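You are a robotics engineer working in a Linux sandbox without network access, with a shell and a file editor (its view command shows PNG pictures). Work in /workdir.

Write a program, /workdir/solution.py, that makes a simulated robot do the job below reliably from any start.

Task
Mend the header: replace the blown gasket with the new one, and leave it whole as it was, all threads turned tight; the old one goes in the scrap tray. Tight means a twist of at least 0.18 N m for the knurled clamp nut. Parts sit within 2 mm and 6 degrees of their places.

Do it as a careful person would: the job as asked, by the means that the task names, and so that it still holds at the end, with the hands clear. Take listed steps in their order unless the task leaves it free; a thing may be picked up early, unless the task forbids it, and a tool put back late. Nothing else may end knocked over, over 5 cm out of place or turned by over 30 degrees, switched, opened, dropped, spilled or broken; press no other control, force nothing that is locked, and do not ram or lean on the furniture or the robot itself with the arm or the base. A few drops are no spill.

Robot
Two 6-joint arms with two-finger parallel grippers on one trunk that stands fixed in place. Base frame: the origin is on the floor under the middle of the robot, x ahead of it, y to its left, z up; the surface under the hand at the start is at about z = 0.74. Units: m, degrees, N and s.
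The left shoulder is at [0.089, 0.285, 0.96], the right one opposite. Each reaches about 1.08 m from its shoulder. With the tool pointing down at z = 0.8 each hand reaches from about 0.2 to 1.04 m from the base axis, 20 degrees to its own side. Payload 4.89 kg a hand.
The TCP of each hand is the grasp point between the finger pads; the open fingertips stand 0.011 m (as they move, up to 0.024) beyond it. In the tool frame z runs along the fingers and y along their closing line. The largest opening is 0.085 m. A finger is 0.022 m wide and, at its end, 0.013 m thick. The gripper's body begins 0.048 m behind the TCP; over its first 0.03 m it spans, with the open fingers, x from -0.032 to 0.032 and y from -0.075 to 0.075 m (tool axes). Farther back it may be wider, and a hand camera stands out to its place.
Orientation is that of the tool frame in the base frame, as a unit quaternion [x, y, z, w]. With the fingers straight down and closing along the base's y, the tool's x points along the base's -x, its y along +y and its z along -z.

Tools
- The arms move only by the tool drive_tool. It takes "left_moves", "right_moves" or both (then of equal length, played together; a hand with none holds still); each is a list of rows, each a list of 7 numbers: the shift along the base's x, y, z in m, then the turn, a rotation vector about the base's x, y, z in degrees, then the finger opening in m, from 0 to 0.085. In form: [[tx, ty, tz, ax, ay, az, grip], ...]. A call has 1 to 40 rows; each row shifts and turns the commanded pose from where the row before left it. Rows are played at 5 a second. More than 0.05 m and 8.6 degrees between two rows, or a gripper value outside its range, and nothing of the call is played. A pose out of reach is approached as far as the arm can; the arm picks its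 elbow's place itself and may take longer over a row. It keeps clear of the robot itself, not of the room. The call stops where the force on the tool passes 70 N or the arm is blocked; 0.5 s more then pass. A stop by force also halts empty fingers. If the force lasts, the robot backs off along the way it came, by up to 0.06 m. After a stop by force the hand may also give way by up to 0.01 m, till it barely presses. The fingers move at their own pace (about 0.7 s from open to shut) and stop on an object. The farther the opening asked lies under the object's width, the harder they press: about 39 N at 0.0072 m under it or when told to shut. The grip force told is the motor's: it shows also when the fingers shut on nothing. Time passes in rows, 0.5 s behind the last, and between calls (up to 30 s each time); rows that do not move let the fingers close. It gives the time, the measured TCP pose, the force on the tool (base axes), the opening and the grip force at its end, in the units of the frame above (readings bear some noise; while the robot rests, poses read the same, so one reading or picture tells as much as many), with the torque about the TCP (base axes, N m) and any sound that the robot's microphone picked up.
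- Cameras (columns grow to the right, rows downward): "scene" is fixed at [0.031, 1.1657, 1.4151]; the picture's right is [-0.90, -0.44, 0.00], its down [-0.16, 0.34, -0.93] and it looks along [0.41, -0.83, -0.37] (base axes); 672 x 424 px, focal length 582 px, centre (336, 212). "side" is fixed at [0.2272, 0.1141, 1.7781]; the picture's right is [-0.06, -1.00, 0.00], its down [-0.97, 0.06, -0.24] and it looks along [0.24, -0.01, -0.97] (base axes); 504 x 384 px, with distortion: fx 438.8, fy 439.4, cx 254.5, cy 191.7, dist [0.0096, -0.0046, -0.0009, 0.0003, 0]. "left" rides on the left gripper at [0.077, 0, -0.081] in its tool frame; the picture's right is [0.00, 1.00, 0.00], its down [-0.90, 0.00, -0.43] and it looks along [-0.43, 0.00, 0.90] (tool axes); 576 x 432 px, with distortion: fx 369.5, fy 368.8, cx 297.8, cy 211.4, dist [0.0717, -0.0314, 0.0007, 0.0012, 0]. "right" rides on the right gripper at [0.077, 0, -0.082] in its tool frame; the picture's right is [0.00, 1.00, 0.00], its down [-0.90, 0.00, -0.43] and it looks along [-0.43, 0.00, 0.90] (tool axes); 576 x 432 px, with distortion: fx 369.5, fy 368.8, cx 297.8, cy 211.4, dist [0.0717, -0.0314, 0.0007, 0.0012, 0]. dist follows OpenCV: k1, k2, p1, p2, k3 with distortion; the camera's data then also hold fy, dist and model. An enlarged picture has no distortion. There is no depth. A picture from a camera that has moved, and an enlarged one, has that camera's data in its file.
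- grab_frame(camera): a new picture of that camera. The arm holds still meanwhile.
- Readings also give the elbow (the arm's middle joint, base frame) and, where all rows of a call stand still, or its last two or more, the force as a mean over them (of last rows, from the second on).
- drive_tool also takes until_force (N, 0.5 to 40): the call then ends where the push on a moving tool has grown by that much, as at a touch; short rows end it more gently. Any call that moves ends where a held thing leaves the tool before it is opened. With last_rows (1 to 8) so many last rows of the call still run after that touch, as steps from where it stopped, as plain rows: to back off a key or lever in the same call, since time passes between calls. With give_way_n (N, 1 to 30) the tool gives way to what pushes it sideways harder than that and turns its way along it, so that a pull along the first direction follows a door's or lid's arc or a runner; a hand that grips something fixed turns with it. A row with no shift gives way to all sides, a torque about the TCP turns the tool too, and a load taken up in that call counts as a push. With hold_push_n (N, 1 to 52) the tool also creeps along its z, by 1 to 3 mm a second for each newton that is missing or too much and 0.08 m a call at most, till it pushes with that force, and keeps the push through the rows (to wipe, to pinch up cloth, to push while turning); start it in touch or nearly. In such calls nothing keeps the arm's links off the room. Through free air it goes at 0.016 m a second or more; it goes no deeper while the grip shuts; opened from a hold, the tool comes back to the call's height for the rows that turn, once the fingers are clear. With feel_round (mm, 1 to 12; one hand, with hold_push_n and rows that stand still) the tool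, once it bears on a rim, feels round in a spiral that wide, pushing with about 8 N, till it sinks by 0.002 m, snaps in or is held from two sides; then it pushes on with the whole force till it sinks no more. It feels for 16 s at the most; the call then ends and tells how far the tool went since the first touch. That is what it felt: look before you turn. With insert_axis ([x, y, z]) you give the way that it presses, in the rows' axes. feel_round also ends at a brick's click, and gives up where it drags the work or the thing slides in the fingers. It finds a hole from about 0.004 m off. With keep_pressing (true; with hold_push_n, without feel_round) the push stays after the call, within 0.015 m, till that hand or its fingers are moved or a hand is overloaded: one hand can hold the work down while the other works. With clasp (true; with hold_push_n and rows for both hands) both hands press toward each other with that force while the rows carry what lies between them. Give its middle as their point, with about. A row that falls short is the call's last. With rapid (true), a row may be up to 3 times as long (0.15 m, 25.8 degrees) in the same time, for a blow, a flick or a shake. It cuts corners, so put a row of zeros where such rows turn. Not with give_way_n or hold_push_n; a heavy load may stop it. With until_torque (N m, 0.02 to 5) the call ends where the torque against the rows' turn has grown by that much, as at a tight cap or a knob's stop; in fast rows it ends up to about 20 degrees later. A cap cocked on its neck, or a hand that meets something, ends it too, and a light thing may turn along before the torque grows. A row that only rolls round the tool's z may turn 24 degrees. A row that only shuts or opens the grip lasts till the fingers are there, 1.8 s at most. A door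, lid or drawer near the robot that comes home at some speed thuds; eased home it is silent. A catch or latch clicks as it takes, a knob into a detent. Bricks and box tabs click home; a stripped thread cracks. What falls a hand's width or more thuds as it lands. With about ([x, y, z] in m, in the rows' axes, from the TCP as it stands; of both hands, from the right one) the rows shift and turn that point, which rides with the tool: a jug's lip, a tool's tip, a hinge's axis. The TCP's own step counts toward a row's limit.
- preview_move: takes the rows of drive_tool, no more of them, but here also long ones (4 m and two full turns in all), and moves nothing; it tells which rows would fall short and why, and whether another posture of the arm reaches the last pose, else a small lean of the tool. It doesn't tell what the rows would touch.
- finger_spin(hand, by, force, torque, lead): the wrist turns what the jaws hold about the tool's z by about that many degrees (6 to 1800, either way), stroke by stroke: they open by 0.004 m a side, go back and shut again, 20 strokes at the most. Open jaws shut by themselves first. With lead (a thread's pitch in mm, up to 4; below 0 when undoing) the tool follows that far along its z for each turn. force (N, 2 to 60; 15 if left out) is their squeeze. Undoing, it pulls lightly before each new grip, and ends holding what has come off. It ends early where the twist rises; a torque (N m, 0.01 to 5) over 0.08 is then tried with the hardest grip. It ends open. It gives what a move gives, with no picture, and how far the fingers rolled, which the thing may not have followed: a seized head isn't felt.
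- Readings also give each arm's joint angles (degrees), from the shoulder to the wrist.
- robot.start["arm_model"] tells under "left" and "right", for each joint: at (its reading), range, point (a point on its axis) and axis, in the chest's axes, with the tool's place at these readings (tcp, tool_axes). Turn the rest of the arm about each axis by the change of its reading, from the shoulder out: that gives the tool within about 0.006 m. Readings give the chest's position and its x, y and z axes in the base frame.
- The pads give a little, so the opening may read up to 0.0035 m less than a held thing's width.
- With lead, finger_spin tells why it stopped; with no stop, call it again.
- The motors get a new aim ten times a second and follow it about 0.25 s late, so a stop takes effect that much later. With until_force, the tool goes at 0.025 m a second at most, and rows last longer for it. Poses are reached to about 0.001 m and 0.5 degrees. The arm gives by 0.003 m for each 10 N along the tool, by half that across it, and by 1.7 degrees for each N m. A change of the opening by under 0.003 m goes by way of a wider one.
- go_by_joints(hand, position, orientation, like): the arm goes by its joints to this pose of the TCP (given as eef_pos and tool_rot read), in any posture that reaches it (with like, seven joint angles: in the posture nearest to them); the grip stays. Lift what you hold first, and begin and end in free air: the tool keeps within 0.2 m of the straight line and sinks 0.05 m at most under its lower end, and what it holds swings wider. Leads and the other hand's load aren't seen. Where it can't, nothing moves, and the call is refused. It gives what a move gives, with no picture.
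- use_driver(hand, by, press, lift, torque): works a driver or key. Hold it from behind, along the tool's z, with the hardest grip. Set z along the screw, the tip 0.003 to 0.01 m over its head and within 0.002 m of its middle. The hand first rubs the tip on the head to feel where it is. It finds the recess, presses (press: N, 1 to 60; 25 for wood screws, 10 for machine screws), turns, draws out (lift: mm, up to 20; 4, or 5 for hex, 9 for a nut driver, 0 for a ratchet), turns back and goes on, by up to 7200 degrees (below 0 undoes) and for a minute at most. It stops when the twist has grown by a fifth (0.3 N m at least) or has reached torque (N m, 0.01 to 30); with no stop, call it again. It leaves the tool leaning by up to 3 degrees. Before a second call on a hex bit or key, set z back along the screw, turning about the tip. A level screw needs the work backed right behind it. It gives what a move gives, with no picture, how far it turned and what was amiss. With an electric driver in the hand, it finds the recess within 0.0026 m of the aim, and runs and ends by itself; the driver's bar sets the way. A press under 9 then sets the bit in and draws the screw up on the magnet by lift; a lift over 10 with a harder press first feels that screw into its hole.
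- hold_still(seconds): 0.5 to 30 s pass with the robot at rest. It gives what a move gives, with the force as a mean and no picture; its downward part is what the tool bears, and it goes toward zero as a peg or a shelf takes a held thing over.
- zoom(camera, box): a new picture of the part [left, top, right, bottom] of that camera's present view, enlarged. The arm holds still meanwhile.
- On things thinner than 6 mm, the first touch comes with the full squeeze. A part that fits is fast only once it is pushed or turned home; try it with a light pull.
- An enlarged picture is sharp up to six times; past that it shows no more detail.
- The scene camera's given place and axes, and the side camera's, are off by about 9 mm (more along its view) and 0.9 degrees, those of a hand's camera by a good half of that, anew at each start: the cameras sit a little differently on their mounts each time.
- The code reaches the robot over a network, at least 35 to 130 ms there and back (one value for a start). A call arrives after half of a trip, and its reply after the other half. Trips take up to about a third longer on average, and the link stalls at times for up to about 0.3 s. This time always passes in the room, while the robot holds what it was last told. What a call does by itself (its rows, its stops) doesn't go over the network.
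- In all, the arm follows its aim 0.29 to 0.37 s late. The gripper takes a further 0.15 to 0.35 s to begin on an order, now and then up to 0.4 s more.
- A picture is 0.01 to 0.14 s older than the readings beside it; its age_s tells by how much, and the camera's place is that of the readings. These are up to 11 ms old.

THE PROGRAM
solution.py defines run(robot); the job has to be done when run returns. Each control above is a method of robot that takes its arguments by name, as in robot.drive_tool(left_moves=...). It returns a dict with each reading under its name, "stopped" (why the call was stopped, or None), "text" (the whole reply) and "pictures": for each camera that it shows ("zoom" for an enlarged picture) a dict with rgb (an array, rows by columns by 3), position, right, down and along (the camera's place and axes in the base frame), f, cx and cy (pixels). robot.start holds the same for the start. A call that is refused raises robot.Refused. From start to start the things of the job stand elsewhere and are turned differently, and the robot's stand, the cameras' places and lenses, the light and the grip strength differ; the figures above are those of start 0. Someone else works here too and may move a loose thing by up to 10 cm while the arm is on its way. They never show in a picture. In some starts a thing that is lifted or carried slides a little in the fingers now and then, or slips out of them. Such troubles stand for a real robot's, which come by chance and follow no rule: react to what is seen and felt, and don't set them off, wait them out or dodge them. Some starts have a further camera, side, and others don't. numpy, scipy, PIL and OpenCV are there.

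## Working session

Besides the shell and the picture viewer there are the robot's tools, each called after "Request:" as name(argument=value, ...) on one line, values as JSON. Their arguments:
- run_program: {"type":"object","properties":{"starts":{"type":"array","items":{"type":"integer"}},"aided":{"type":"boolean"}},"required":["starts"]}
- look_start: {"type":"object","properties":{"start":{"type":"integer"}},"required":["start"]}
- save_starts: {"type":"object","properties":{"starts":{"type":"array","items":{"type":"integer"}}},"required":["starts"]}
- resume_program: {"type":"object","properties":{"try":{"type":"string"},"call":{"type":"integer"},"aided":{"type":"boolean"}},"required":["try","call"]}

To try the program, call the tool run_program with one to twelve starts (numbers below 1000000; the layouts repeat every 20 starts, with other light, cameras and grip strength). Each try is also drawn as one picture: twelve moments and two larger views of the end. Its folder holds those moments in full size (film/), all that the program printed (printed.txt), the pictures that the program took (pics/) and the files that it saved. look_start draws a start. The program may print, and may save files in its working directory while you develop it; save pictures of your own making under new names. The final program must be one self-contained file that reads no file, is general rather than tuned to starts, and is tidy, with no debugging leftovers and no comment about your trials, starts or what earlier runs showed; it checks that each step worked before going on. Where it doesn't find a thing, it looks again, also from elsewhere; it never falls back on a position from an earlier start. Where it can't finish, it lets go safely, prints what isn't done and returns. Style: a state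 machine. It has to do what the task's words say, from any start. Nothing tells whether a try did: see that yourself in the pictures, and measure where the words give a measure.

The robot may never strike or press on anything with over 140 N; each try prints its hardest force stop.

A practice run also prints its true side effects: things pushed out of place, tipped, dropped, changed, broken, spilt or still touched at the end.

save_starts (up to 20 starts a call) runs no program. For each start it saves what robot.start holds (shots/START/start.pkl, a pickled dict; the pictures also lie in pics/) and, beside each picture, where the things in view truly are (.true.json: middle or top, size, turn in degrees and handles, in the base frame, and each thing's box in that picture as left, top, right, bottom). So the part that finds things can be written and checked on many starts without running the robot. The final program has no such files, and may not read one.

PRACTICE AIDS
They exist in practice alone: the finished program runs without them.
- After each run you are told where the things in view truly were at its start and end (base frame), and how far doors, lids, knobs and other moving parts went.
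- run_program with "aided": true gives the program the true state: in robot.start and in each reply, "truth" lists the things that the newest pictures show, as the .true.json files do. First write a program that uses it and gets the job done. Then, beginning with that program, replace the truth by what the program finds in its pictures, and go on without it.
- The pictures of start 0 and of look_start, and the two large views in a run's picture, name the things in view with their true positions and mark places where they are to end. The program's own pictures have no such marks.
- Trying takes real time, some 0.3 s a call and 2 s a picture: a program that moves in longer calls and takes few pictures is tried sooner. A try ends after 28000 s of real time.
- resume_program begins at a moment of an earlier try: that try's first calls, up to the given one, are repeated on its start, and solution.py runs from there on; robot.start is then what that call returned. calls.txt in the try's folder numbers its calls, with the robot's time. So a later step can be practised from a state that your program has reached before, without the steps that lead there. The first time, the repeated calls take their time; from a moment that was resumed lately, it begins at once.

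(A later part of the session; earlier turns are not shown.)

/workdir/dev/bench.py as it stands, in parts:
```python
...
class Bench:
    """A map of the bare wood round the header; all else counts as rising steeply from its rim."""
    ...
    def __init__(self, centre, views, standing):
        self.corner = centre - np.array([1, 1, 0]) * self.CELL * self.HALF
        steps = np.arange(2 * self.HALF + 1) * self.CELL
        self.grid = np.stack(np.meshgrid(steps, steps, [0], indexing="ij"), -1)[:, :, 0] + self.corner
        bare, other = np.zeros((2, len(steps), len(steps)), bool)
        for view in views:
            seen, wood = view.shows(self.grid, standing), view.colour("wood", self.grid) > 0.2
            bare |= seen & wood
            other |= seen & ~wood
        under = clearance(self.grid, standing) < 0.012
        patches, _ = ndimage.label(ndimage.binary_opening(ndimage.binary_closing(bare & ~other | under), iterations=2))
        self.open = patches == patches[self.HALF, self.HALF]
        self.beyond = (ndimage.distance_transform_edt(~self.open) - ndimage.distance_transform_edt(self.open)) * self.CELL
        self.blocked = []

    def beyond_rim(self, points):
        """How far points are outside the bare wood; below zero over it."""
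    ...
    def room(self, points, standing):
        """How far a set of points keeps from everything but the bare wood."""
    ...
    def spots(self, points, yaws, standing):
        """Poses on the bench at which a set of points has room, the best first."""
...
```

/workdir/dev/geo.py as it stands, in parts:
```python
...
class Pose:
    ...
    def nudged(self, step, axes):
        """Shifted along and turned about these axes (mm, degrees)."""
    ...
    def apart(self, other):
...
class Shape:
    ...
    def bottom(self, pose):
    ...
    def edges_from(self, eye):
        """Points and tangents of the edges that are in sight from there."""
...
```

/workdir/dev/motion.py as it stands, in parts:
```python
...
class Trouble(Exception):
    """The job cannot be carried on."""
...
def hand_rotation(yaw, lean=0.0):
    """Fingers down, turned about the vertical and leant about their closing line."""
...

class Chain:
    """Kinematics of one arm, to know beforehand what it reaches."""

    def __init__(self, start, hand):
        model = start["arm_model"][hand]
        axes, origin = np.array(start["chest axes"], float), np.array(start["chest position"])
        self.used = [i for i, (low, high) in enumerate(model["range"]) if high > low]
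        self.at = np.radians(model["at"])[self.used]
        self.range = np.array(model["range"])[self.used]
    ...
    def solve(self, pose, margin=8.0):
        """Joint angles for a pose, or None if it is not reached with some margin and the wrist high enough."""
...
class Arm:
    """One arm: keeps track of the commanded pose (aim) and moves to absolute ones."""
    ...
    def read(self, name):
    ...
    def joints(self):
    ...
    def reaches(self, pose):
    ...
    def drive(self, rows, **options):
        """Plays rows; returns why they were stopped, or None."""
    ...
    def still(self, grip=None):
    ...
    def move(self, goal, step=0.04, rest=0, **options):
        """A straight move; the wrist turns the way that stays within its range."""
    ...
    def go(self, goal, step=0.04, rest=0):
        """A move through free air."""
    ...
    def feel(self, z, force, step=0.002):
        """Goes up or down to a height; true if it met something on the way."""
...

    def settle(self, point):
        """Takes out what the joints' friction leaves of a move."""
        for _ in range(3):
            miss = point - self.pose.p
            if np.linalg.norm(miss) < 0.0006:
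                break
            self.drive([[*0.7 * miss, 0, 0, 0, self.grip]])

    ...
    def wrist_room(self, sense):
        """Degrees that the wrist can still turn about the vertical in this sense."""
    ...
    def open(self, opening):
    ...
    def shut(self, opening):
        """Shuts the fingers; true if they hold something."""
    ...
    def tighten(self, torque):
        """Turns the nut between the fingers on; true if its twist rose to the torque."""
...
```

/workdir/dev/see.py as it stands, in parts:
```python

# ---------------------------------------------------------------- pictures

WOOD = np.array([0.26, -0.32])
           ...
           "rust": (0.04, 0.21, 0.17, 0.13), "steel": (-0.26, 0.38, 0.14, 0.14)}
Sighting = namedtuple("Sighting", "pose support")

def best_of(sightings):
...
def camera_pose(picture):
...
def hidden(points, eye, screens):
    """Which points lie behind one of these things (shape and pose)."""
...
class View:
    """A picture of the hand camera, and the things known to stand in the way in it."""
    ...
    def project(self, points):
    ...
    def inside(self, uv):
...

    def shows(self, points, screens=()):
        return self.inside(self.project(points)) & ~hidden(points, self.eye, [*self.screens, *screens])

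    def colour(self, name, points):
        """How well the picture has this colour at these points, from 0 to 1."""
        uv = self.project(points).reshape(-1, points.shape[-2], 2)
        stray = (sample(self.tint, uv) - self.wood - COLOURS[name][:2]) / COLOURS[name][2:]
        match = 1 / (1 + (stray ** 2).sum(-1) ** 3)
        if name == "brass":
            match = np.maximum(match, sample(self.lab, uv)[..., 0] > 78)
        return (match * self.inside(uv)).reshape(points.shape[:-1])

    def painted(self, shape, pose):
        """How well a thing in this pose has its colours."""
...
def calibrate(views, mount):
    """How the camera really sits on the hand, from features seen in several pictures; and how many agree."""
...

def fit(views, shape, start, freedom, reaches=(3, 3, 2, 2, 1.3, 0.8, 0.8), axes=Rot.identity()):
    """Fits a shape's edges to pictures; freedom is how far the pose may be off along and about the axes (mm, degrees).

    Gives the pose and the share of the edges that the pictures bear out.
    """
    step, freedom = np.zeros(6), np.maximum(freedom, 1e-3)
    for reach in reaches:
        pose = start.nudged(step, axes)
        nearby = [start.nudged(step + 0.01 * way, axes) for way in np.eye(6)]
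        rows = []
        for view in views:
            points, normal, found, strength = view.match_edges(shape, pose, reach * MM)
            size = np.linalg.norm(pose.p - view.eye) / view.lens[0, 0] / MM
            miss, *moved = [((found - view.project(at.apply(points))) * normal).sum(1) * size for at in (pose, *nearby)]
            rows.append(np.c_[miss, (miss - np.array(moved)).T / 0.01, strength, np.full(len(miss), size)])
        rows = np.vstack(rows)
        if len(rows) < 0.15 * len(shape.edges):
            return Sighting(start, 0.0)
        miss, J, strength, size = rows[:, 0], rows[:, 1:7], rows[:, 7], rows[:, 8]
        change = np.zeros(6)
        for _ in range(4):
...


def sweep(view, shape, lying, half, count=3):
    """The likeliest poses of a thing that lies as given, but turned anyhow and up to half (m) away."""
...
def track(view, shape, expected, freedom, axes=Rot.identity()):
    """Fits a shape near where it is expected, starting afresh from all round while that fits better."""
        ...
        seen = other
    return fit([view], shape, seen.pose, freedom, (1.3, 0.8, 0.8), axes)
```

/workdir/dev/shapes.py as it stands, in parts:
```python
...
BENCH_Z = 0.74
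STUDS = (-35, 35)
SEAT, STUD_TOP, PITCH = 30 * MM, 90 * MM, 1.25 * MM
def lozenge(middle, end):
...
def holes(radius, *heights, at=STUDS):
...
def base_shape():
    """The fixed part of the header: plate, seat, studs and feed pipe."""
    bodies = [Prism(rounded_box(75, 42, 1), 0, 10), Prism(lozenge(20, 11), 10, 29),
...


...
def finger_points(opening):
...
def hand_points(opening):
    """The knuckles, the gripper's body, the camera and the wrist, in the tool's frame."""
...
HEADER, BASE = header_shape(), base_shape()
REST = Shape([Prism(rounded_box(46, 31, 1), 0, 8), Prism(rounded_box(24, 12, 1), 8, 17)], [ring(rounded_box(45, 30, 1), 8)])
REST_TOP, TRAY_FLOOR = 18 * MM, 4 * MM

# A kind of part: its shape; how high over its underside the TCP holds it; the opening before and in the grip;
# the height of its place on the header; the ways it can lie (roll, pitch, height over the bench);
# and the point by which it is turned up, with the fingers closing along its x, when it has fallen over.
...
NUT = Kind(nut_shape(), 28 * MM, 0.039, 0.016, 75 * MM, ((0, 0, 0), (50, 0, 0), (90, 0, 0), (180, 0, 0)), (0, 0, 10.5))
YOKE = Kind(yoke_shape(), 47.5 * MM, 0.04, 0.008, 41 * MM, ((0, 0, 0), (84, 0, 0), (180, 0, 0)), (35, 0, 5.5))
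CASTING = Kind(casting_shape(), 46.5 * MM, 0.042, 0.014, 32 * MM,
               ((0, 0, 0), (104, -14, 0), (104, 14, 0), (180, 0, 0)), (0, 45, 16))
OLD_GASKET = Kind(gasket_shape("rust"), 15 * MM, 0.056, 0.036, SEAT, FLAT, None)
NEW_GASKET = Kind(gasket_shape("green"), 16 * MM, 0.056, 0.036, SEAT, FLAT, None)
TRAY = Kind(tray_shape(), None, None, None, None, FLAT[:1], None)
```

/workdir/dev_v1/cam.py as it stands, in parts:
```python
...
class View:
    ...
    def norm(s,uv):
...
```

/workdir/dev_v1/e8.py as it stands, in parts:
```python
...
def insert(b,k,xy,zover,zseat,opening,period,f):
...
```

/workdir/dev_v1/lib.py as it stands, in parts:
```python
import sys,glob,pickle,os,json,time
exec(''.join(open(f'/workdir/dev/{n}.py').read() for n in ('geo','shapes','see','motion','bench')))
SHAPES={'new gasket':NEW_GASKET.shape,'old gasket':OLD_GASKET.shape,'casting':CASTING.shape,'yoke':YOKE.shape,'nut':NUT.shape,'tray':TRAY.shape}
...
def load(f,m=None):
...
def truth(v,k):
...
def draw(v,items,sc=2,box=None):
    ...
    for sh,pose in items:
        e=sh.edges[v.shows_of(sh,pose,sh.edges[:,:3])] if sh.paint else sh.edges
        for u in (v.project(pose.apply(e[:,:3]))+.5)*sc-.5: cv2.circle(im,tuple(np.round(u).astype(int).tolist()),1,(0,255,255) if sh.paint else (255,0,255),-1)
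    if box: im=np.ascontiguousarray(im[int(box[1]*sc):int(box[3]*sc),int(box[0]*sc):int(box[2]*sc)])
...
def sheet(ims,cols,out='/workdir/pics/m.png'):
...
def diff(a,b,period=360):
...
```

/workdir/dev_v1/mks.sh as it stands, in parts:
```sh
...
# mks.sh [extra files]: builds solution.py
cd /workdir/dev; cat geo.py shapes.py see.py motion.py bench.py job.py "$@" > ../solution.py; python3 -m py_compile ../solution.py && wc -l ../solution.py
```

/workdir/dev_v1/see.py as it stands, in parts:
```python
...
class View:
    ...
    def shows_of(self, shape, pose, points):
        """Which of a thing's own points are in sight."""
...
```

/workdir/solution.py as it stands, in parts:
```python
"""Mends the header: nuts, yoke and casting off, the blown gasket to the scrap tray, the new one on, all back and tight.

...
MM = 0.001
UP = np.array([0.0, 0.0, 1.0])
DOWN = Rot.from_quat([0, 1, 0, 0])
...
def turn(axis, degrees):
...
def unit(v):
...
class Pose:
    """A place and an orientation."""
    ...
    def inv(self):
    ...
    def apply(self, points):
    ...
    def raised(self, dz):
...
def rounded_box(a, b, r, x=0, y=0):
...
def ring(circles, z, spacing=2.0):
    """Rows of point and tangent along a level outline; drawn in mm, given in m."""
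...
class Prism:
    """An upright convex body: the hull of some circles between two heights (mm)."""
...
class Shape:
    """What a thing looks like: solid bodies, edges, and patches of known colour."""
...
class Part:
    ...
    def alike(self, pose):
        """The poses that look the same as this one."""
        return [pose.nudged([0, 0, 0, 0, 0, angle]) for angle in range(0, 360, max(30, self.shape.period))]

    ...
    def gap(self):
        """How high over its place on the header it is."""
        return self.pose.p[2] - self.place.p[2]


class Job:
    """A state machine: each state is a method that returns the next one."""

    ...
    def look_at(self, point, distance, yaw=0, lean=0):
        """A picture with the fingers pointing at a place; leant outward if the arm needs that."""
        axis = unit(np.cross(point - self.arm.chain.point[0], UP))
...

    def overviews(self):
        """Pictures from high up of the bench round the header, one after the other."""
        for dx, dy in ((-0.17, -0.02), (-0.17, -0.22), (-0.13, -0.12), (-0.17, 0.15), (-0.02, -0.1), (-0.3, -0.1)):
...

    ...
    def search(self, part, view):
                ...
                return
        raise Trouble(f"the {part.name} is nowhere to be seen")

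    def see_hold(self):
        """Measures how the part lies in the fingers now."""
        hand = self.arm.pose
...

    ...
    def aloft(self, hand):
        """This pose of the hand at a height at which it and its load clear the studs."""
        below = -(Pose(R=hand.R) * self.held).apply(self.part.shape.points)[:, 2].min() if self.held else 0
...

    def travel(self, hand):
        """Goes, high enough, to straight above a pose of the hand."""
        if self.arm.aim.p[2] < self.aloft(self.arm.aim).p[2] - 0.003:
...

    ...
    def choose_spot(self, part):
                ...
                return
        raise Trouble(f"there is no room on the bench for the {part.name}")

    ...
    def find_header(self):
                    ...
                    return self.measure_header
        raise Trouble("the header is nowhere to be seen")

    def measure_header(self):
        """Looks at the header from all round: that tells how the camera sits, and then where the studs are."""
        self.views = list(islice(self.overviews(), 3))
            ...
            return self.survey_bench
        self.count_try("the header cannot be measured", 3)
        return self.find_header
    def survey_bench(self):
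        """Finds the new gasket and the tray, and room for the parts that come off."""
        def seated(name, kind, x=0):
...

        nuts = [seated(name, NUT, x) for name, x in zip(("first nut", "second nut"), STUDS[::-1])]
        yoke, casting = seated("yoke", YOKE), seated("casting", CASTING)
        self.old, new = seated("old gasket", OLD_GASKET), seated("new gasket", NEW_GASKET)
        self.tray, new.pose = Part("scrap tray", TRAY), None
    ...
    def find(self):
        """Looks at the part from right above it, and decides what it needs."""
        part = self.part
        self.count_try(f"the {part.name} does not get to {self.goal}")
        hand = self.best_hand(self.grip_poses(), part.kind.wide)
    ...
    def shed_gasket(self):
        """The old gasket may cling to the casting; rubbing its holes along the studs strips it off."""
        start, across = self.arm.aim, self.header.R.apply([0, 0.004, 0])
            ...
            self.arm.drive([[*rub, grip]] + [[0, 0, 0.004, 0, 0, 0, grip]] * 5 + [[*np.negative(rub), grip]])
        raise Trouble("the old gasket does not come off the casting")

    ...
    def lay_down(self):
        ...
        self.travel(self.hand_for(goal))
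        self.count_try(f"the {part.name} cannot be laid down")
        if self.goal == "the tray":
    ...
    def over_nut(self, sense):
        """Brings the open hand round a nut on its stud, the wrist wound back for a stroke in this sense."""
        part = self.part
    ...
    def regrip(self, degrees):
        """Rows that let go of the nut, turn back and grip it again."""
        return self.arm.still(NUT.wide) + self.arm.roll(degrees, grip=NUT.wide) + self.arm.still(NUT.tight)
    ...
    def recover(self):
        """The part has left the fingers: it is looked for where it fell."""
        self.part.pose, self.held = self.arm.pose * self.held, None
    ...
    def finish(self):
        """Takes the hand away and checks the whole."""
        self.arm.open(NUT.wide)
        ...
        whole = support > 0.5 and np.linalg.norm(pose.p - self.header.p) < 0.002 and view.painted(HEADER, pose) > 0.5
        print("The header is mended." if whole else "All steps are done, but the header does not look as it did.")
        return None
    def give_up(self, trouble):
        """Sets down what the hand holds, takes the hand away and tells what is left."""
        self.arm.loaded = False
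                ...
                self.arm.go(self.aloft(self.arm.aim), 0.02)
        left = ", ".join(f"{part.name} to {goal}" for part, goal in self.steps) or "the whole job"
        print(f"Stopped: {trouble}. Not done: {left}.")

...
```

```bash
cd /workdir/dev; cat > job.py <<'E'


# ---------------------------------------------------------------- the job

TRAVEL = 0.15
TIGHT = 0.3
LEANS = (0, 10, -10, 15, -15, 20, -20, 25, -25)
TURN_FROM, TURN_TO = -18, 60
FINGER_ROOM = Shape([Prism(rounded_box(11, 34, 2), 0, 20)], [ring(rounded_box(11, 34, 2), 20)])


class Part:
    """A loose thing: its place on the header, where it was last seen, and where it is to wait."""

    def __init__(self, name, kind, place=None, pose=None):
        self.name, self.kind, self.shape = name, kind, kind.shape
        self.place, self.pose, self.spot = place, pose, None

    def alike(self, pose):
        """The poses that look the same as this one."""
        return [pose * Pose(R=turn("z", angle)) for angle in range(0, 360, max(30, self.shape.period))]

    def on_studs(self):
        off = self.place.inv() * self.pose
        half = self.shape.period / 2
        return (np.hypot(*off.p[:2]) < 0.003 and (half < 1 or abs((off.yaw + half) % (2 * half) - half) < 5)
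                and -0.003 < off.p[2] < STUD_TOP - self.kind.seat and off.tilt < 25)

    def gap(self):
        """How high over its place on the header it is."""
        return self.pose.p[2] - self.place.p[2]

    def fallen(self):
        return self.kind.handle is not None and self.pose.tilt > 25

    def rising(self):
        """Which of its own axes has to come up next, when it has fallen over."""
        return [0, 1, 0] if self.pose.tilt > 135 else UP


class Job:
    """A state machine: each state is a method that returns the next one."""

    def __init__(self, robot):
        self.robot, self.arm = robot, Arm(robot, "left")
        self.mount = self.arm.pose.inv() * camera_pose(robot.start["pictures"]["left"])
        self.wood, self.header, self.bench = WOOD, None, None
        self.views, self.parts, self.steps, self.bad_grips = [], [], [], []
        self.old = self.tray = self.rest = None
        self.part = self.goal = self.held = None
        self.tries = 0

    def run(self):
        state = self.find_header
        try:
            while state:
                try:
                    state = state()
                except Slipped:
                    state = self.recover
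        except (Trouble, self.robot.Refused) as trouble:
            self.give_up(trouble)

    def count_try(self, failure, limit=24):
        self.tries += 1
        if self.tries > limit:
            raise Trouble(failure)

    @property
    def level(self):
        """The height of the bench."""
        return self.header.p[2]

    def standing(self, without=None):
        """The shapes and poses of what is known to stand on the bench."""
        things = [(BASE, self.header)] + [(REST, self.rest)] * bool(self.rest)
        return things + [(part.shape, self.arm.pose * self.held if self.held and part is self.part else part.pose)
                         for part in self.parts if part is not without and part.pose]

    # ---- looking

    def look(self):
        picture = self.robot.grab_frame(camera=self.arm.hand)["pictures"][self.arm.hand]
        return View(picture, self.arm.pose, self.arm.read("opening"), self.mount, self.wood)

    def look_at(self, point, distance, yaw=0, lean=0):
        """A picture with the fingers pointing at a place; leant outward if the arm needs that."""
        axis = unit(np.cross(point - self.arm.chain.point[0], UP))
        for outward in range(0, 50, 5):
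            R = Rot.from_rotvec(axis * outward, degrees=True) * hand_rotation(yaw, lean)
            pose = Pose(point - R.apply([0, 0, distance]), R)
            if self.arm.reaches(pose):
                self.arm.go(pose, rest=2)
                break
        return self.look()

    def overviews(self):
        """Pictures from high up of the bench round the header, one after the other."""
        for dx, dy, lean in ((-0.17, -0.02, 20), (-0.17, -0.22, 20), (-0.13, -0.12, 5),
                             (-0.17, 0.15, 20), (-0.02, -0.1, 20), (-0.02, 0.08, 20), (-0.3, -0.1, 20)):
            yield self.look_at(self.header.p + [dx, dy, 0], 0.33, lean=lean)

    def confirm(self, view, part, guess, freedom=(4, 4, 3, 2, 2, 4)):
        """A sighting of the part, if the picture shows it near this pose."""
        view = view.behind([thing for thing in self.standing(part) if thing[0] is not REST])
        seen = fit([view], part.shape, guess, freedom)
        sunk = self.level - part.shape.bottom(seen.pose)
        if sunk > -0.003 and seen.support > 0.3:
            sight = seen.pose.p - view.eye
            seen = fit([view], part.shape, Pose(seen.pose.p + sight * sunk / sight[2], seen.pose.R), (2, 2, 0, 0, 0, 2), FINE)
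        twin = any(other is not part and other.kind is part.kind and other.pose.apart(seen.pose) < 0.02 for other in self.parts)
        astray = self.bench and self.bench.beyond_rim(seen.pose.p) > 0.03
        return seen if seen.support > 0.5 and view.painted(part.shape, seen.pose) > 0.4 and not twin and not astray else None

    def guesses(self, view, part):
        """Poses worth trying for a part: on the studs, and on the bench in each way that it can lie."""
        if self.bench and part.place:
            yield from (part.place.raised(height) for height in np.arange(0, STUD_TOP - part.kind.seat, 0.006))
        axis, height = view.axes[:, 2], view.eye[2] - self.level
        for roll, pitch, z in part.kind.lies:
            lying = Pose(view.eye - axis * height / axis[2], turn("xy", (roll, pitch)))
            yield from sweep(view, part.shape, lying.raised(self.level + z - part.shape.bottom(lying)), 0.9 * height)

    def spot(self, view, part):
        """The best sighting of the part in a picture, if there is one."""
        seen = part.pose and self.confirm(view, part, part.pose)
        if seen and seen.support > 0.7:
            return seen
        return best_of([seen, *(self.confirm(view, part, guess) for guess in self.guesses(view, part))])

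    def search(self, part, *views):
        """Finds a part in these pictures, or else from higher up."""
        for pictures in chain([views], ([view] for view in self.overviews())):
            seen = best_of(self.spot(view, part) for view in pictures)
            if seen:
                part.pose = min(part.alike(seen.pose), key=(part.pose or self.header).angle)
                if part.kind is NEW_GASKET and abs(part.pose.p[2] - self.level - REST_TOP) < 0.005:
                    self.rest = Pose([*part.pose.p[:2], self.level], turn("z", part.pose.yaw))
                return
        raise Trouble(f"the {part.name} is nowhere to be seen")

    def see_hold(self):
        """Measures how the part lies in the fingers now."""
        hand = self.arm.pose
        pose, support = track(self.look(), self.part.shape, hand * self.held, (6, 1, 6, 2, 6, 4), hand.R)
        if support > 0.5:
            self.held = hand.inv() * pose
        self.part.pose = hand * self.held
        return support > 0.5

    # ---- choosing poses

    def aloft(self, hand):
        """This pose of the hand at a height at which it and its load clear the studs."""
        below = -self.part.shape.bottom(Pose(R=hand.R) * self.held) if self.held else 0
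        return hand.raised(self.level + max(TRAVEL, STUD_TOP + 0.012 + below) - hand.p[2])

    def best_hand(self, choices):
        """Of some poses of the hand, each with a cost: the one in reach with room round it, upright, and the least turn."""
        standing, opening, rated = self.standing(self.part), self.part.kind.wide, []
        for cost, hand in choices:
            q = self.arm.chain.solve(self.aloft(hand))
            if q is not None and self.arm.reaches(hand):
                for points, wanted, weight in ((finger_points(opening), 8, 0.2), (hand_points(opening), 20, 0.07)):
                    cost += weight * max(0, wanted - self.bench.room(hand.apply(points), standing) / MM) ** 2
                rated.append((cost + 0.5 * (180 - hand.tilt) + 0.01 * abs(q[-1] - self.arm.joints[-1]), len(rated), hand))
        if not rated:
            raise Trouble(f"the hand cannot reach where it must for the {self.part.name}")
        return min(rated)[2]

    def grip_at(self, point, yaw, lean):
        """The hand's pose that has the ends of its pads at a point, or as near as the bench allows."""
        R = hand_rotation(yaw, lean)
        hand = Pose(point - R.apply([0, 0, PAD]), R)
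        return hand.raised(max(0, self.level + 0.0014 - hand.apply(finger_points(self.part.kind.wide))[:, 2].min()))

    def upright_grips(self, pose):
        kind = self.part.kind
        for lean in LEANS:
            for angle in range(0, 360, 30 if kind is NUT else 180):
                point = pose.apply(UP * (kind.hold - PAD)) + UP * 0.008 * abs(np.sin(np.radians(lean)))
                yield 0, self.grip_at(point, pose.yaw + angle, lean)

    def fallen_grips(self, pose):
        """The grips by which a fallen part can be turned up, and dearer ones that only serve to carry it."""
        for same in self.part.alike(pose):
            x, y, _ = -same.R.apply(self.part.rising())
            point, yaw = same.apply(np.multiply(self.part.kind.handle, MM)), np.degrees(np.arctan2(y, x))
            yield 0, self.grip_at(point, yaw, TURN_FROM)
            for angle, lean in ((0, 0), (0, 15), (180, 0), (180, 15), (180, -15)):
                yield 30, self.grip_at(point, yaw + angle, lean)

    def best_grip(self):
        """The best pose of the hand for gripping the part; one that hides it or has failed before comes last."""
        part, choices = self.part, []
        for cost, hand in (self.fallen_grips if part.fallen() else self.upright_grips)(part.pose):
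            unseen = hidden(part.pose.apply(part.shape.points[::5]), (hand * self.mount).p, self.standing(part)).mean()
            failed = sum(bad.apart(hand) < 0.006 and bad.angle(hand) < 20 for bad in self.bad_grips)
            choices.append((cost + 15 * unseen + 8 * failed, hand))
        return self.best_hand(choices)

    def hand_for(self, pose):
        """The best pose of the hand that puts the held part so; turned end for end only if need be."""
        return self.best_hand((8 * (i > 0 and self.part.kind is not NUT), same * self.held.inv())
                              for i, same in enumerate(self.part.alike(pose)))

    def make_room(self, part, lying, hands, yaws=(0, 45, -45, 90, -90, 135, -135, 180)):
        """How to shift and turn a part and some poses of the hand, given round the header's foot, to where all have room."""
        kept = [(shape, other.spot) for other in self.parts if other.spot and other is not part for shape in (other.shape, FINGER_ROOM)]
        whole = np.vstack([finger_points(part.kind.wide), hand_points(part.kind.wide)])
        points = np.vstack([lying.apply(part.shape.points[::2]), *[hand.apply(whole) for hand in hands]]) - self.header.p
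        for spot in self.bench.spots(points, yaws, self.standing(part if self.held else None) + kept):
            shift = spot * Pose(-self.header.p)
            if np.hypot(*spot.p[:2]) > 0.27 and all(self.arm.reaches((shift * hand).raised(z)) for hand in hands for z in (0, TRAVEL)):
                return shift
        raise Trouble(f"there is no room on the bench for the {part.name}")

    # ---- moving

    def rise(self):
        if self.arm.aim.p[2] < self.aloft(self.arm.aim).p[2] - 0.003:
            self.arm.go(self.aloft(self.arm.aim), 0.02, rest=1)

    def travel(self, hand):
        """Goes, high enough, to straight above a pose of the hand."""
        self.rise()
        self.arm.go(self.aloft(hand), 0.03, rest=2)

    def come_down(self, hand, free):
        """Comes down to a pose from above, feeling its way for the last stretch; true if it got about there."""
        if self.arm.aim.p[2] > hand.p[2] + free:
            self.arm.go(hand.raised(free), 0.02)
        self.arm.feel(hand.p[2], 6, 0.004)
        return self.arm.pose.p[2] < hand.p[2] + 0.0055

    def set_down(self, hand):
        """Lowers the held part till it touches; true if that was not long before this pose of the hand."""
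        self.arm.go(hand.raised(0.05), 0.02)
        if not self.arm.feel(hand.p[2] + 0.006, 5, 0.004):
            self.arm.feel(hand.p[2] - 0.005, 4, 0.0015)
        return self.arm.pose.p[2] < hand.p[2] + 0.004

    def slide_to(self, z):
        """Takes the held part straight up or down, easing it where it binds; true if it got there."""
        for _ in range(4):
            if not self.arm.feel(z, 12, 0.005):
                return True
            back = np.sign(self.arm.aim.p[2] - z) * 0.002
            self.arm.drive([[*way, self.arm.grip] for way in ([0, 0, back, 0, 0, 0], [0, 0, 0, 0.7, 0.7, 0],
                                                             [0, 0, 0, -1.4, -1.4, 0], [0, 0, 0, 0.7, 0.7, 0])])
        return False

    def take_hold(self):
        if not self.arm.shut(self.part.kind.tight):
            self.arm.open(self.part.kind.wide)
            return False
        self.arm.loaded = True
        self.held = self.arm.pose.inv() * self.part.pose
        return True

    def let_go(self):
        """Opens the fingers and takes the hand up; one that leans far is drawn back first, and set upright."""
        self.part.pose, self.held = self.arm.pose * self.held, None
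        self.arm.open(self.part.kind.wide)
        if self.arm.aim.tilt < 145:
            self.arm.go(self.arm.aim * Pose([0, 0, -0.04]), 0.01)
            self.rise()
            self.arm.go(upright(self.arm.aim))
        self.rise()

    # ---- states: getting to know the bench

    def find_header(self):
        other = Arm(self.robot, "right")
        other.move(Pose([0.45, -0.5, 1.1], other.aim.R))
        self.arm.reply = other.reply
        for x, y in ((0.45, 0.1), (0.65, 0.1), (0.3, 0.1), (0.5, 0.4), (0.5, -0.15)):
            view = self.look_at(np.array([x, y, BENCH_Z]), 0.41)
            for guess in sweep(view, HEADER, Pose([x + 0.12, y, BENCH_Z]), 0.45):
                pose, support = fit([view], HEADER, guess, (10, 10, 8, 0, 0, 8), (5, 4, 3, 2, 1.5))
                if support > 0.5 and view.painted(HEADER, pose) > 0.5:
                    self.header = Pose([*pose.p[:2], BENCH_Z], pose.R)
                    return self.measure_header
        raise Trouble("the header is nowhere to be seen")

    def measure_header(self):
        """Looks at the header from all round: that tells how the camera sits, and then where the studs are."""
        self.views = list(islice(self.overviews(), 3))
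        stands = ((0.17, 0, 0), (0.11, 0, -25), (0.12, 0, 18), (0.11, -60, 0), (0.1, 45, 0), (0.12, 90, -25), (0.1, 90, 0))
        close = [self.look_at(self.header.p + UP * 0.06, *stand) for stand in stands]
        self.views += close
        self.mount, agreeing = calibrate(self.views, self.mount)
        tints = close[0].tint.reshape(-1, 2)
        self.wood = np.median(tints[np.linalg.norm(tints - WOOD, axis=1) < 0.15], axis=0)
        for view in self.views:
            view.wood = self.wood
        guess = best_of(fit(close, HEADER, pose, (6, 6, 6, 0, 0, 5), (5, 4, 3))
                        for pose in sweep(close[0], HEADER, self.header, 0.04, 1) + [self.header])
        self.header, support = fit(close, HEADER, guess.pose, (5, 5, 5, 0, 0, 5))
        if agreeing > 300 and support > 0.5:
            return self.survey_bench
        self.count_try("the header cannot be measured", 3)
        return self.find_header

    def survey_bench(self):
        """Finds the new gasket and the tray, and keeps room for the parts that come off."""
        def seated(name, kind, x=0):
            place = self.header * Pose([x * MM, 0, kind.seat])
            return Part(name, kind, place, place)

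        nuts = [seated(name, NUT, x) for name, x in zip(("first nut", "second nut"), STUDS[::-1])]
        yoke, casting, self.old = seated("yoke", YOKE), seated("casting", CASTING), seated("old gasket", OLD_GASKET)
        new, self.tray = Part("new gasket", NEW_GASKET, self.old.place), Part("scrap tray", TRAY)
        self.parts = [*nuts, yoke, casting, self.old, new, self.tray]
        self.steps = ([(part, "the bench") for part in (*nuts, yoke, casting)] + [(self.old, "the tray")]
                      + [(part, "the header") for part in (new, casting, yoke, *nuts, nuts[0])])
        for part in (new, self.tray):
            self.search(part, *self.views[:3])
        self.bench = Bench(self.header.p, self.views, self.standing())
        for part in (casting, yoke, *nuts):
            part.spot = self.make_room(part, self.header, [self.header * Pose(UP * part.kind.hold, DOWN)]) * self.header
        return self.begin_step

    # ---- states: taking one part to its goal

    def begin_step(self):
        if not self.steps:
            return self.finish
        (self.part, self.goal), self.tries, self.bad_grips = self.steps[0], 0, []
        return self.find

    def end_step(self):
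        self.part.spot = self.part.pose if self.goal == "the bench" else None
        self.steps.pop(0)
        return self.begin_step

    def find(self):
        """Looks at the part from right above it, and decides what it needs."""
        part, expected = self.part, self.part.pose
        self.count_try(f"the {part.name} does not get to {self.goal}")
        self.arm.grip = part.kind.wide
        self.travel(self.best_grip())
        self.search(part, self.look())
        if part.pose.apart(expected) > 0.015 or self.arm.pose.p[2] > self.level + 2 * TRAVEL:
            return self.find
        if part.kind is NUT and part.on_studs():
            return self.unscrew if self.goal == "the bench" else self.screw_down
        return self.end_step if self.arrived() else self.grasp

    def arrived(self):
        part = self.part
        if self.goal == "the header":
            return part.on_studs() and part.gap() < 0.002 and part.pose.tilt < 4
        if self.goal == "the tray":
            return (np.abs((self.tray.pose.inv() * part.pose).apply(part.shape.points)) < [0.07, 0.05, 0.022]).all()
        return part.pose.p[2] < self.level + 0.003 and part.pose.tilt < 8

    def grasp(self):
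        part, hand = self.part, self.best_grip()
        if np.linalg.norm((hand.p - self.arm.aim.p)[:2]) > 0.01 or hand.angle(self.arm.aim) > 8:
            self.travel(hand)
        self.bad_grips.append(hand)
        if not self.come_down(hand, 0.04):
            return self.find
        self.arm.settle(hand.p, level=True)
        seen = self.confirm(self.look(), part, part.pose, (3, 3, 1, 1, 1, 3))
        if not seen or seen.pose.apart(part.pose) > 0.005:
            return self.find
        if not part.on_studs():
            self.arm.settle(hand.p + seen.pose.p - part.pose.p, level=True)
        part.pose = seen.pose
        if not self.take_hold():
            return self.find
        self.bad_grips.pop()
        return self.lift

    def lift(self):
        part, start = self.part, self.arm.aim
        if part.kind is CASTING and part.on_studs() and self.old.on_studs():
            self.shed_gasket()
        if not self.slide_to(self.aloft(start).p[2]):
            self.arm.feel(start.p[2], 8)
            self.let_go()
            return self.find
        self.arm.drive(self.arm.still())
        self.see_hold()
        if part.fallen():
            return self.turn_up
        return {"the header": self.put_on, "the bench": self.lay_down, "the tray": self.scrap}[self.goal]

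    def shed_gasket(self):
        """The old gasket may cling to the casting; rubbing its holes along the studs strips it off."""
        start, across, grip = self.arm.aim, self.header.R.apply([0, 0.004, 0]), self.arm.grip
        seat = self.header.apply(ring(lozenge(17, 8), 31, 1)[:, :3])
        for rub in ([*across, 0, 0, 0], [*-across, 0, 0, 0], [0, 0, 0, 0, 0, 4], [0, 0, 0, 0, 0, -4]) * 4:
            self.slide_to(start.p[2] + 0.046)
            self.arm.drive(self.arm.still())
            view, casting = self.look(), self.arm.pose * self.held
            bare = seat[view.behind([(BASE, self.header), (CASTING.shape, casting), (OLD_GASKET.shape, casting.raised(-0.003))]).shows(seat)]
            if len(bare) < 3 or view.colour("rust", bare).mean() > view.colour("steel", bare).mean():
                return
            self.slide_to(start.p[2] + 0.008)
            self.arm.drive([[*rub, grip]] + [[0, 0, 0.004, 0, 0, 0, grip]] * 5 + [[*np.negative(rub), grip]])
        raise Trouble("the old gasket does not come off the casting")

    def turn_up(self):
        """Sets a fallen part down a quarter turn nearer upright or, held the wrong way for that, where the right grip has room."""
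        part, lean = self.part, lean_for(self.arm.aim.R.inv().apply(UP))
        needed = lean_for(self.held.R.apply(part.rising()))
        turning = needed > lean and abs(lean - TURN_FROM) < 2
        hand = Pose(R=hand_rotation(0, min(needed, TURN_TO) if turning else lean))
        points = np.vstack([(hand * self.held).apply(part.shape.points), hand.apply(finger_points(self.arm.read("opening")))])
        hand.p = self.header.p - [*points[:, :2].mean(0), points[:, 2].min()]
        hands = [hand] if turning else [hand, next(self.fallen_grips(hand * self.held))[1]]
        hand = self.make_room(part, hand * self.held, hands, range(0, 360, 15)) * hand
        self.travel(upright(hand))
        self.travel(hand)
        self.set_down(hand)
        self.let_go()
        return self.find

    def lay_down(self):
        part = self.part
        self.count_try(f"the {part.name} cannot be laid down")
        lying = Pose(self.header.p, turn("z", part.pose.yaw))
        spot = self.make_room(part, lying, [lying * self.held.inv()]) * lying
        if self.lay_at(spot):
            return self.find
        self.bench.blocked.append((FINGER_ROOM, spot))
        return self.lay_down

    def scrap(self):
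        self.count_try(f"the {self.part.name} does not go into the tray")
        expected = self.tray.pose
        self.travel(self.hand_for(expected))
        self.search(self.tray, self.look())
        floor = Pose([*self.tray.pose.p[:2], self.level + TRAY_FLOOR], turn("z", self.tray.pose.yaw))
        return self.find if self.tray.pose.apart(expected) < 0.015 and self.lay_at(floor) else self.scrap

    def lay_at(self, goal):
        """Lays the held part down and lets go of it; false if something is in the way."""
        part = self.part
        self.travel(self.hand_for(goal))
        self.see_hold()
        hand = self.hand_for(goal)
        hand = hand.raised(max(0, goal.p[2] - hand.apply(finger_points(self.arm.read("opening")))[:, 2].min()))
        if not self.set_down(hand) and not (self.see_hold() and part.shape.bottom(part.pose) < goal.p[2] + 0.003):
            return False
        self.let_go()
        part.pose = part.pose.raised(goal.p[2] - part.pose.p[2])
        return True

    def put_on(self):
        """Threads the held part over the studs and takes it down to its place; failing that, has it gripped afresh."""
        part, tips = self.part, self.level + STUD_TOP
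        for aside in ((0, 0), (0, 0), (1, 0), (-1, 0), (0, 1), (0, -1)):
            over = Pose([*part.place.p[:2] + np.multiply(aside, MM), tips + 0.005], part.place.R)
            if self.thread_on(over):
                break
        else:
            return self.lay_down
        seated = self.arm.aim.p[2] - part.gap()
        for force in (4,) if part.kind is NUT else (6, 6, 6):
            self.arm.feel(seated - 0.002, force, 0.003)
            if self.arm.pose.p[2] < seated + 0.002:
                break
        self.let_go()
        if part.kind is not NUT:
            part.pose = min(part.alike(part.place), key=part.pose.angle)
        return self.find

    def thread_on(self, over):
        """Brings the held part to this pose over the studs and lowers it; true if they have entered its holes."""
        if self.part.pose.apart(over) > 0.02:
            self.travel(self.hand_for(over))
        for _ in range(3):
            before = self.held
            self.see_hold()
            hand = self.hand_for(over)
            if hand.apart(self.arm.pose) < 0.001 and before.apart(self.held) < 0.001:
                break
            self.arm.go(hand, 0.01)
            self.arm.settle(hand.p)
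        for force in (6, 6, 8):
            if not self.arm.feel(hand.p[2] - 0.011, force):
                break
        if self.see_hold() and self.part.pose.p[2] < over.p[2] - 0.0085 and self.part.pose.tilt < 8:
            return True
        self.arm.go(hand.raised(0.005), 0.005)
        return False

    def over_nut(self, sense):
        """Brings the open hand round a nut on its stud, the wrist wound back for a stroke in this sense."""
        part = self.part
        hand = upright(Pose([*part.place.p[:2], part.pose.p[2] + NUT.hold + 0.001], self.arm.aim.R))
        self.travel(hand)
        self.arm.drive(self.arm.roll(-sense * self.arm.wrist_room(-sense)))
        if not self.come_down(Pose(hand.p, self.arm.aim.R), 0.02):
            return False
        self.arm.settle(hand.p)
        return True

    def regrip(self, degrees):
        """Rows that let go of the nut, turn back and grip it again."""
        return self.arm.still(NUT.wide) + self.arm.roll(degrees, grip=NUT.wide) + self.arm.still(NUT.tight)

    def unscrew(self):
        """Turns the nut up its stud stroke by stroke, till a light pull lifts it."""
        part, arm = self.part, self.arm
        if not self.over_nut(1) or not arm.shut(NUT.tight):
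            arm.open(NUT.wide)
            return self.find
        stroke, risen = arm.wrist_room(1), part.gap()
        while risen < STUD_TOP - NUT.seat - 0.004:
            arm.drive(arm.roll(stroke, PITCH))
            risen += PITCH * stroke / 360
            z = arm.aim.p[2]
            if risen > 0.006 and arm.holding:
                if not arm.feel(z + 0.004, 5, 0.001):
                    part.pose = part.place.raised(risen + 0.004)
                    return self.lift if self.take_hold() else self.find
                arm.go(arm.aim.raised(z - arm.aim.p[2]))
            arm.drive(self.regrip(-stroke))
        arm.open(NUT.wide)
        return self.find

    def screw_down(self):
        """Runs the nut down its stud and, once it is seen to sit on the yoke, turns it tight."""
        part, arm = self.part, self.arm
        if not self.over_nut(-1):
            return self.find
        stroke, left = arm.wrist_room(-1), part.gap()
        if left > 0.0008 and arm.shut(NUT.tight):
            arm.go(arm.aim.raised(-0.001))
            while not arm.drive(arm.roll(-stroke, PITCH, pace=23.5 if left > 0.0015 else 14), until_torque=0.15):
                left -= PITCH * stroke / 360
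                if left < -0.002:
                    break
                arm.drive(self.regrip(stroke))
            arm.open(NUT.wide)
            arm.drive(arm.roll(max(0, arm.wrist_room(1) - 150)) + arm.still())
        seen = self.confirm(self.look(), part, part.place.raised(max(0, left)), (0.3, 0.3, 4, 0.3, 0.3, 0))
        part.pose = seen.pose if seen else part.pose
        if not seen or part.gap() > 0.0015:
            return self.find
        arm.settle(part.place.p + UP * (NUT.hold + 0.001))
        part.pose = part.place
        return self.end_step if arm.tighten(TIGHT) else self.find

    def recover(self):
        """The part has left the fingers: it is looked for where it fell."""
        self.let_go()
        self.arm.drive(self.arm.still())
        self.search(self.part, self.look())
        return self.find

    def finish(self):
        """Takes the hand away and checks the whole."""
        self.arm.open(NUT.wide)
        self.rise()
        view = self.look_at(self.header.p + UP * 0.06, 0.17, lean=-15)
        pose, support = fit([view], HEADER, self.header, (2, 2, 2, 0, 0, 2))
        whole = support > 0.5 and pose.apart(self.header) < 0.002 and view.painted(HEADER, pose) > 0.5
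        print("The header is mended." if whole else "All steps are done, but the header does not look as it did.")
        return None

    def give_up(self, trouble):
        """Sets down what the hand holds, takes the hand away and tells what is left."""
        self.arm.loaded = False
        with suppress(Trouble, self.robot.Refused):
            if self.held:
                self.arm.feel(self.level + 0.02, 5, 0.004)
                self.let_go()
            elif self.bench:
                self.arm.open(max(self.arm.grip, NUT.wide))
                self.rise()
        left = ", ".join(f"{part.name} to {goal}" for part, goal in dict.fromkeys(self.steps)) or "the whole job"
        print(f"Stopped: {trouble}. Not done: {left}.")


def run(robot):
    Job(robot).run()
E
cat > ed.py <<'E'
def edit(name,*pairs):
    s=open(name).read()
    for a,b in pairs:
        assert s.count(a)==1,(name,s.count(a),a[:60])
        s=s.replace(a,b)
    open(name,'w').write(s)
def between(name,a,b):
    s=open(name).read(); i=s.index(a); return s[i:s.index(b,i)] if b else s[i:]
E
python3 - <<'E'
from ed import *
edit('see.py',
(between('see.py','    def shows(self','    def colour'),'''    def behind(self, things):
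        """The same picture, with these things (shape and pose) known to be in the way too."""
        view = copy(self)
        view.screens = self.screens + things
        return view

    def shows(self, points):
        return self.inside(self.project(points)) & ~hidden(points, self.eye, self.screens)

'''),
('Sighting = namedtuple','FINE = (1.3, 0.8, 0.8)\nSighting = namedtuple'),
('reaches=(3, 3, 2, 2, 1.3, 0.8, 0.8)','reaches=(3, 3, 2, 2, *FINE)'),
('freedom, (1.3, 0.8, 0.8), axes)','freedom, FINE, axes)'))
edit('bench.py',('view.shows(self.grid, standing)','view.behind(standing).shows(self.grid)'))
edit('shapes.py',('REST_TOP, TRAY_FLOOR = 18 * MM, 4 * MM\n','REST_TOP, TRAY_FLOOR = 18 * MM, 4 * MM\nPAD = 16 * MM  # how far beyond the TCP the pads take a part\n'))
edit('motion.py',
('''class Chain:''','''def lean_for(way):
    """The lean at which this direction, given in the tool's axes, points up."""
    return np.degrees(np.arctan2(way[0], -way[2]))


def upright(hand):
    """The same pose of the hand without its lean."""
    x, y, _ = hand.R.apply([0, 1, 0])
    return Pose(hand.p, hand_rotation(np.degrees(np.arctan2(-x, y))))


class Chain:'''),
('''    def settle(self, point):
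        """Takes out what the joints' friction leaves of a move."""
        for _ in range(3):
            miss = point - self.pose.p
''','''    def settle(self, point, level=False):
        """Takes out what the joints' friction leaves of a move; if level, sideways only."""
        for _ in range(3):
            miss = (point - self.pose.p) * [1, 1, not level]
'''))
E
./mks.sh
python3 - <<'E'
import sys; sys.path.insert(0,'/workdir')
from solution import *
for y,l in ((30,20),(-120,60),(170,-18)):
    h=Pose(R=hand_rotation(y,l)); print(upright(h).angle(Pose(R=hand_rotation(y,0))), lean_for(h.R.inv().apply(UP)))
print(len(hand_points(.04)),len(finger_points(.04)),[len(k.shape.points) for k in (NUT,YOKE,CASTING,NEW_GASKET)])
E
```

```text
1333 ../solution.py
9.54166404439055e-15 20.0
0.0 59.99999999999999
0.0 -17.999999999999996
225 72 [80, 154, 162, 74]
```

```bash
cd /workdir/dev; sed -i "s/for n in ('geo','shapes','see','motion','bench')/for n in ('geo','shapes','see','motion','bench','job')/" lib.py; python3 - <<'E'
from ed import *
edit('lib.py',("        e=sh.edges[v.shows_of(sh,pose,sh.edges[:,:3])] if sh.paint else sh.edges\n","        e=sh.edges_from(pose.inv().apply(v.eye))[0]; e=e[v.shows(pose.apply(e))]\n"))
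E
cat >> lib.py <<'E'

KEY={'firstnut':0,'secondnut':1,'yoke':2,'casting':3,'oldgasket':4,'newgasket':5}
TN=['nut','nut','yoke','casting','old gasket','new gasket','tray']
class FakeArm: pass
def mock(run):
    F=sorted(glob.glob(f'/workdir/runs/{run}/p*.pkl')); V=[load(f) for f in F if 'measureheader' in f][-10:]
    j=Job.__new__(Job); j.held=j.part=j.bench=j.rest=None; j.bad_grips=[]
    y=truth(V[3],'yoke')[0]; j.header=Pose([*y.p[:2],0.74],y.R); j.header=fit(V[3:],HEADER,j.header,(5,5,5,0,0,5)).pose
    def seated(name,kind,x=0): pl=j.header*Pose([x*MM,0,kind.seat]); return Part(name,kind,pl,pl)
    j.parts=[seated('first nut',NUT,35),seated('second nut',NUT,-35),seated('yoke',YOKE),seated('casting',CASTING),seated('old gasket',OLD_GASKET),seated('new gasket',NEW_GASKET),Part('scrap tray',TRAY)]
    j.parts[5].pose=None; j.views=V; j.files=F; j.old,j.tray=j.parts[4],j.parts[6]
    return j
def sync(j,v,cur=None):
    for i,(p,n) in enumerate(zip(j.parts,TN)):
        T=truth(v,n)
        if n=='nut':
            if i==cur or cur not in (0,1):
                T=[t for t in T if t.apart(j.parts[1-i].pose)>0.01] if i==cur else [t for t in T if t.apart(p.pose)<0.01]
                if T: p.pose=min(T,key=p.pose.apart)
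        elif T: p.pose=T[0]
E
cat > t5.py <<'E'
from lib import *
import collections
R=collections.defaultdict(list)
for run in sys.argv[1:]:
    j=mock(run); t0=time.time()
    for i in (5,6):
        j.search(j.parts[i],*j.views[:3]); T=[t for v in j.views for t in truth(v,TN[i])][0]; R['survey',TN[i]].append([1,1,*diff(j.parts[i].pose,T,180)])
    j.bench=Bench(j.header.p,j.views,j.standing()); t1=time.time()
    for f in j.files:
        _,st,nm=os.path.basename(f)[:-4].split('_')
        if nm not in KEY or st=='finish': continue
        v=load(f); i=KEY[nm]; sync(j,v,i); p=j.parts[i]; T=p.pose
        if not truth(v,TN[i]): continue
        g=T.nudged(np.random.default_rng(len(f)).normal(size=6)*[1,1,1,0,0,1],Rot.identity())
        if st in ('find','grasp','screwdown'):
            s=j.confirm(v,p,g); key=st+(' studs' if p.on_studs() else ' bench')
        else:
            s=track(v,p.shape,g,(6,1,6,2,6,4),v.hand.R); key='hand'
        if not s or s.support<0.5: print('miss',v.name); continue
        R[key,TN[i]].append([s.support,v.behind(j.standing(p)).painted(p.shape,s.pose),*diff(s.pose,T,p.shape.period)])
    print(run,'%.1f %.1f'%(t1-t0,time.time()-t1))
for k in sorted(R):
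    a=np.array(R[k]); print('%-28s'%str(k),len(a),'sup',np.percentile(a[:,0],[0,50]),'paint %.2f'%a[:,1].min(),'mean',a[:,2:].mean(0),'max',np.abs(a[:,2:]).max(0))
E
python3 t5.py 022_start15 022_start16 022_start17 022_start19 022_start20 022_start21 022_start23 022_start24 022_start32 2>&1 | tail -50
```

```text
022_start15 23.8 21.7
022_start16 21.2 20.5
022_start17 19.3 21.1
022_start19 21.5 20.8
miss start20/p068_grasp_secondnut
miss start20/p070_grasp_secondnut
miss start20/p072_grasp_secondnut
miss start20/p074_grasp_secondnut
miss start20/p076_find_secondnut
022_start20 18.5 18.7
022_start21 19.1 21.4
022_start23 20.6 17.8
022_start24 16.4 17.8
022_start32 24.8 21.9
('find bench', 'casting')    18 sup [0.61 0.67] paint 0.68 mean [-0.14 -0.02  0.95 -0.29  0.87] max [0.78 1.01 1.46 0.6  1.35]
('find bench', 'new gasket') 10 sup [0.97 0.97] paint 1.00 mean [ 0.1  -0.16  0.65  0.13  0.11] max [0.61 0.63 1.01 0.54 0.31]
('find bench', 'nut')        45 sup [0.8  0.87] paint 0.96 mean [ 0.04 -0.03  0.14  0.05  0.15] max [0.92 0.79 0.81 0.11 0.27]
('find bench', 'old gasket') 9 sup [0.92 0.94] paint 0.96 mean [ 0.03 -0.07 -0.13 -0.    0.19] max [0.78 0.85 0.52 0.43 0.26]
('find bench', 'yoke')       18 sup [0.75 0.79] paint 1.00 mean [ 0.27 -0.01  0.24 -0.03  0.3 ] max [1.08 0.52 1.02 0.48 0.69]
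('find studs', 'casting')    19 sup [0.62 0.73] paint 0.91 mean [-0.02  0.05  0.06  0.22  0.55] max [0.67 1.44 0.72 0.57 0.97]
('find studs', 'new gasket') 9 sup [0.92 0.96] paint 1.00 mean [ 0.16 -0.22  0.54 -0.13  0.08] max [0.59 1.02 1.02 0.72 0.22]
('find studs', 'nut')        46 sup [0.68 0.83] paint 0.94 mean [-0.04 -0.06  0.41 -0.    0.11] max [0.69 0.67 1.35 0.15 0.25]
('find studs', 'old gasket') 9 sup [0.69 0.85] paint 0.95 mean [ 0.05 -0.11 -0.23 -0.25  0.13] max [0.76 0.73 0.69 0.6  0.24]
('find studs', 'yoke')       19 sup [0.67 0.9 ] paint 0.88 mean [0.08 0.01 0.36 0.01 0.55] max [1.14 0.63 0.88 0.35 0.83]
('grasp bench', 'casting')   9 sup [0.62 0.65] paint 0.93 mean [-0.12  0.16  0.63  0.1   0.48] max [0.59 0.81 1.45 0.4  0.94]
('grasp bench', 'new gasket') 9 sup [0.9  0.94] paint 1.00 mean [ 0.01 -0.28  0.57  0.11  0.1 ] max [1.04 0.74 1.08 0.43 0.17]
('grasp bench', 'nut')       18 sup [0.7 0.8] paint 0.68 mean [ 0.08 -0.11  0.15 -0.02  0.13] max [0.81 0.49 0.82 0.21 0.22]
('grasp bench', 'yoke')      9 sup [0.78 0.93] paint 0.98 mean [ 0.18 -0.01  0.24 -0.04  0.21] max [0.83 0.52 0.87 0.39 0.31]
('grasp studs', 'casting')   10 sup [0.64 0.7 ] paint 0.95 mean [ 0.07 -0.16  1.26  0.1   0.77] max [1.05 0.52 1.86 0.86 0.95]
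('grasp studs', 'old gasket') 9 sup [0.8  0.83] paint 0.94 mean [-0.05 -0.25  0.09 -0.22  0.17] max [0.64 0.92 0.56 0.56 0.36]
('grasp studs', 'yoke')      10 sup [0.74 0.9 ] paint 1.00 mean [ 0.07  0.27  0.   -0.    0.32] max [0.7  0.66 0.39 0.19 0.69]
('hand', 'casting')          77 sup [0.6  0.71] paint 0.91 mean [ 0.11 -0.22  1.23  0.06  1.36] max [0.9  2.04 3.91 0.64 2.75]
('hand', 'new gasket')       37 sup [0.83 0.9 ] paint 1.00 mean [ 0.   -0.13  0.22  0.01  0.55] max [0.98 0.9  1.13 0.44 3.4 ]
('hand', 'nut')              111 sup [0.67 0.84] paint 0.57 mean [ 0.03 -0.13  0.48 -0.05  0.69] max [1.53 1.14 2.   0.5  1.65]
('hand', 'old gasket')       27 sup [0.78 0.87] paint 0.94 mean [-0.12 -0.21 -0.42 -0.09  0.45] max [0.59 0.84 1.38 0.37 1.09]
('hand', 'yoke')             55 sup [0.79 0.88] paint 0.59 mean [ 0.14  0.1   0.22 -0.05  0.64] max [1.04 1.12 1.27 0.55 1.68]
('screwdown studs', 'nut')   27 sup [0.65 0.8 ] paint 0.74 mean [-0.34 -0.16  0.97  0.29  0.2 ] max [1.48 0.96 1.82 0.5  0.35]
('survey', 'new gasket')     9 sup [1. 1.] paint 1.00 mean [-0.89  0.39  2.13 -0.07  0.6 ] max [ 4.62  2.85 11.21  1.58  1.2 ]
('survey', 'tray')           9 sup [1. 1.] paint 1.00 mean [1.72 1.01 0.7  0.07 0.45] max [2.67 1.78 1.63 0.67 0.77]
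```

```bash
cd /workdir/dev; cat > t6.py <<'E'
from lib import *
ims=[]
j=mock('022_start18'); 
for i in (5,6): j.parts[i].pose=[t for v in j.views for t in truth(v,TN[i])][0]
j.bench=Bench(j.header.p,j.views,j.standing())
for n in ('048','049','050','053'):
    v=load(glob.glob(f'/workdir/runs/022_start18/p{n}*')[0]); p=j.parts[3]; sync(j,v,3); T=p.pose
    t0=time.time()
    if n=='048': s=j.confirm(v,p,T)
    else:
        p.pose=None; S=[x for x in (j.confirm(v,p,g) for g in j.guesses(v,p)) if x]; print([(round(x.support,2),round(x.pose.tilt)) for x in S]); s=best_of(S)
    print(n,time.time()-t0,s and (s.support,s.pose.apply([0,0.029,0.0165])*1e3,s.pose.tilt))
    if s:
        c=v.project(s.pose.apply([0,0.025,0.016])); w=170 if n=='048' else 100 if n=='049' else 60
        c=np.clip(c,[w,w],[576-w,432-w]); ims.append(cv2.resize(draw(v,[(p.shape,s.pose)],600/(2*w),[c[0]-w,c[1]-w,c[0]+w,c[1]+w]),(600,600)))
sheet(ims,2)
E
python3 t6.py
```

```text
048 0.20897412300109863 (0.6137092086901038, array([320.5 , 175.12, 755.81]), np.float64(0.889678345433806))
[(0.58, 106)]
049 18.03929853439331 (0.5799248047216341, array([242.9 , 192.21, 783.33]), np.float64(105.78987692901387))
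[(0.7, 105)]
050 20.321150064468384 (0.7000371394078938, array([243.6 , 192.52, 783.29]), np.float64(105.39614602139804))
[(0.68, 105)]
053 16.99815082550049 (0.6778392360754121, array([243.35, 193.36, 783.09]), np.float64(105.21017911511774))
```

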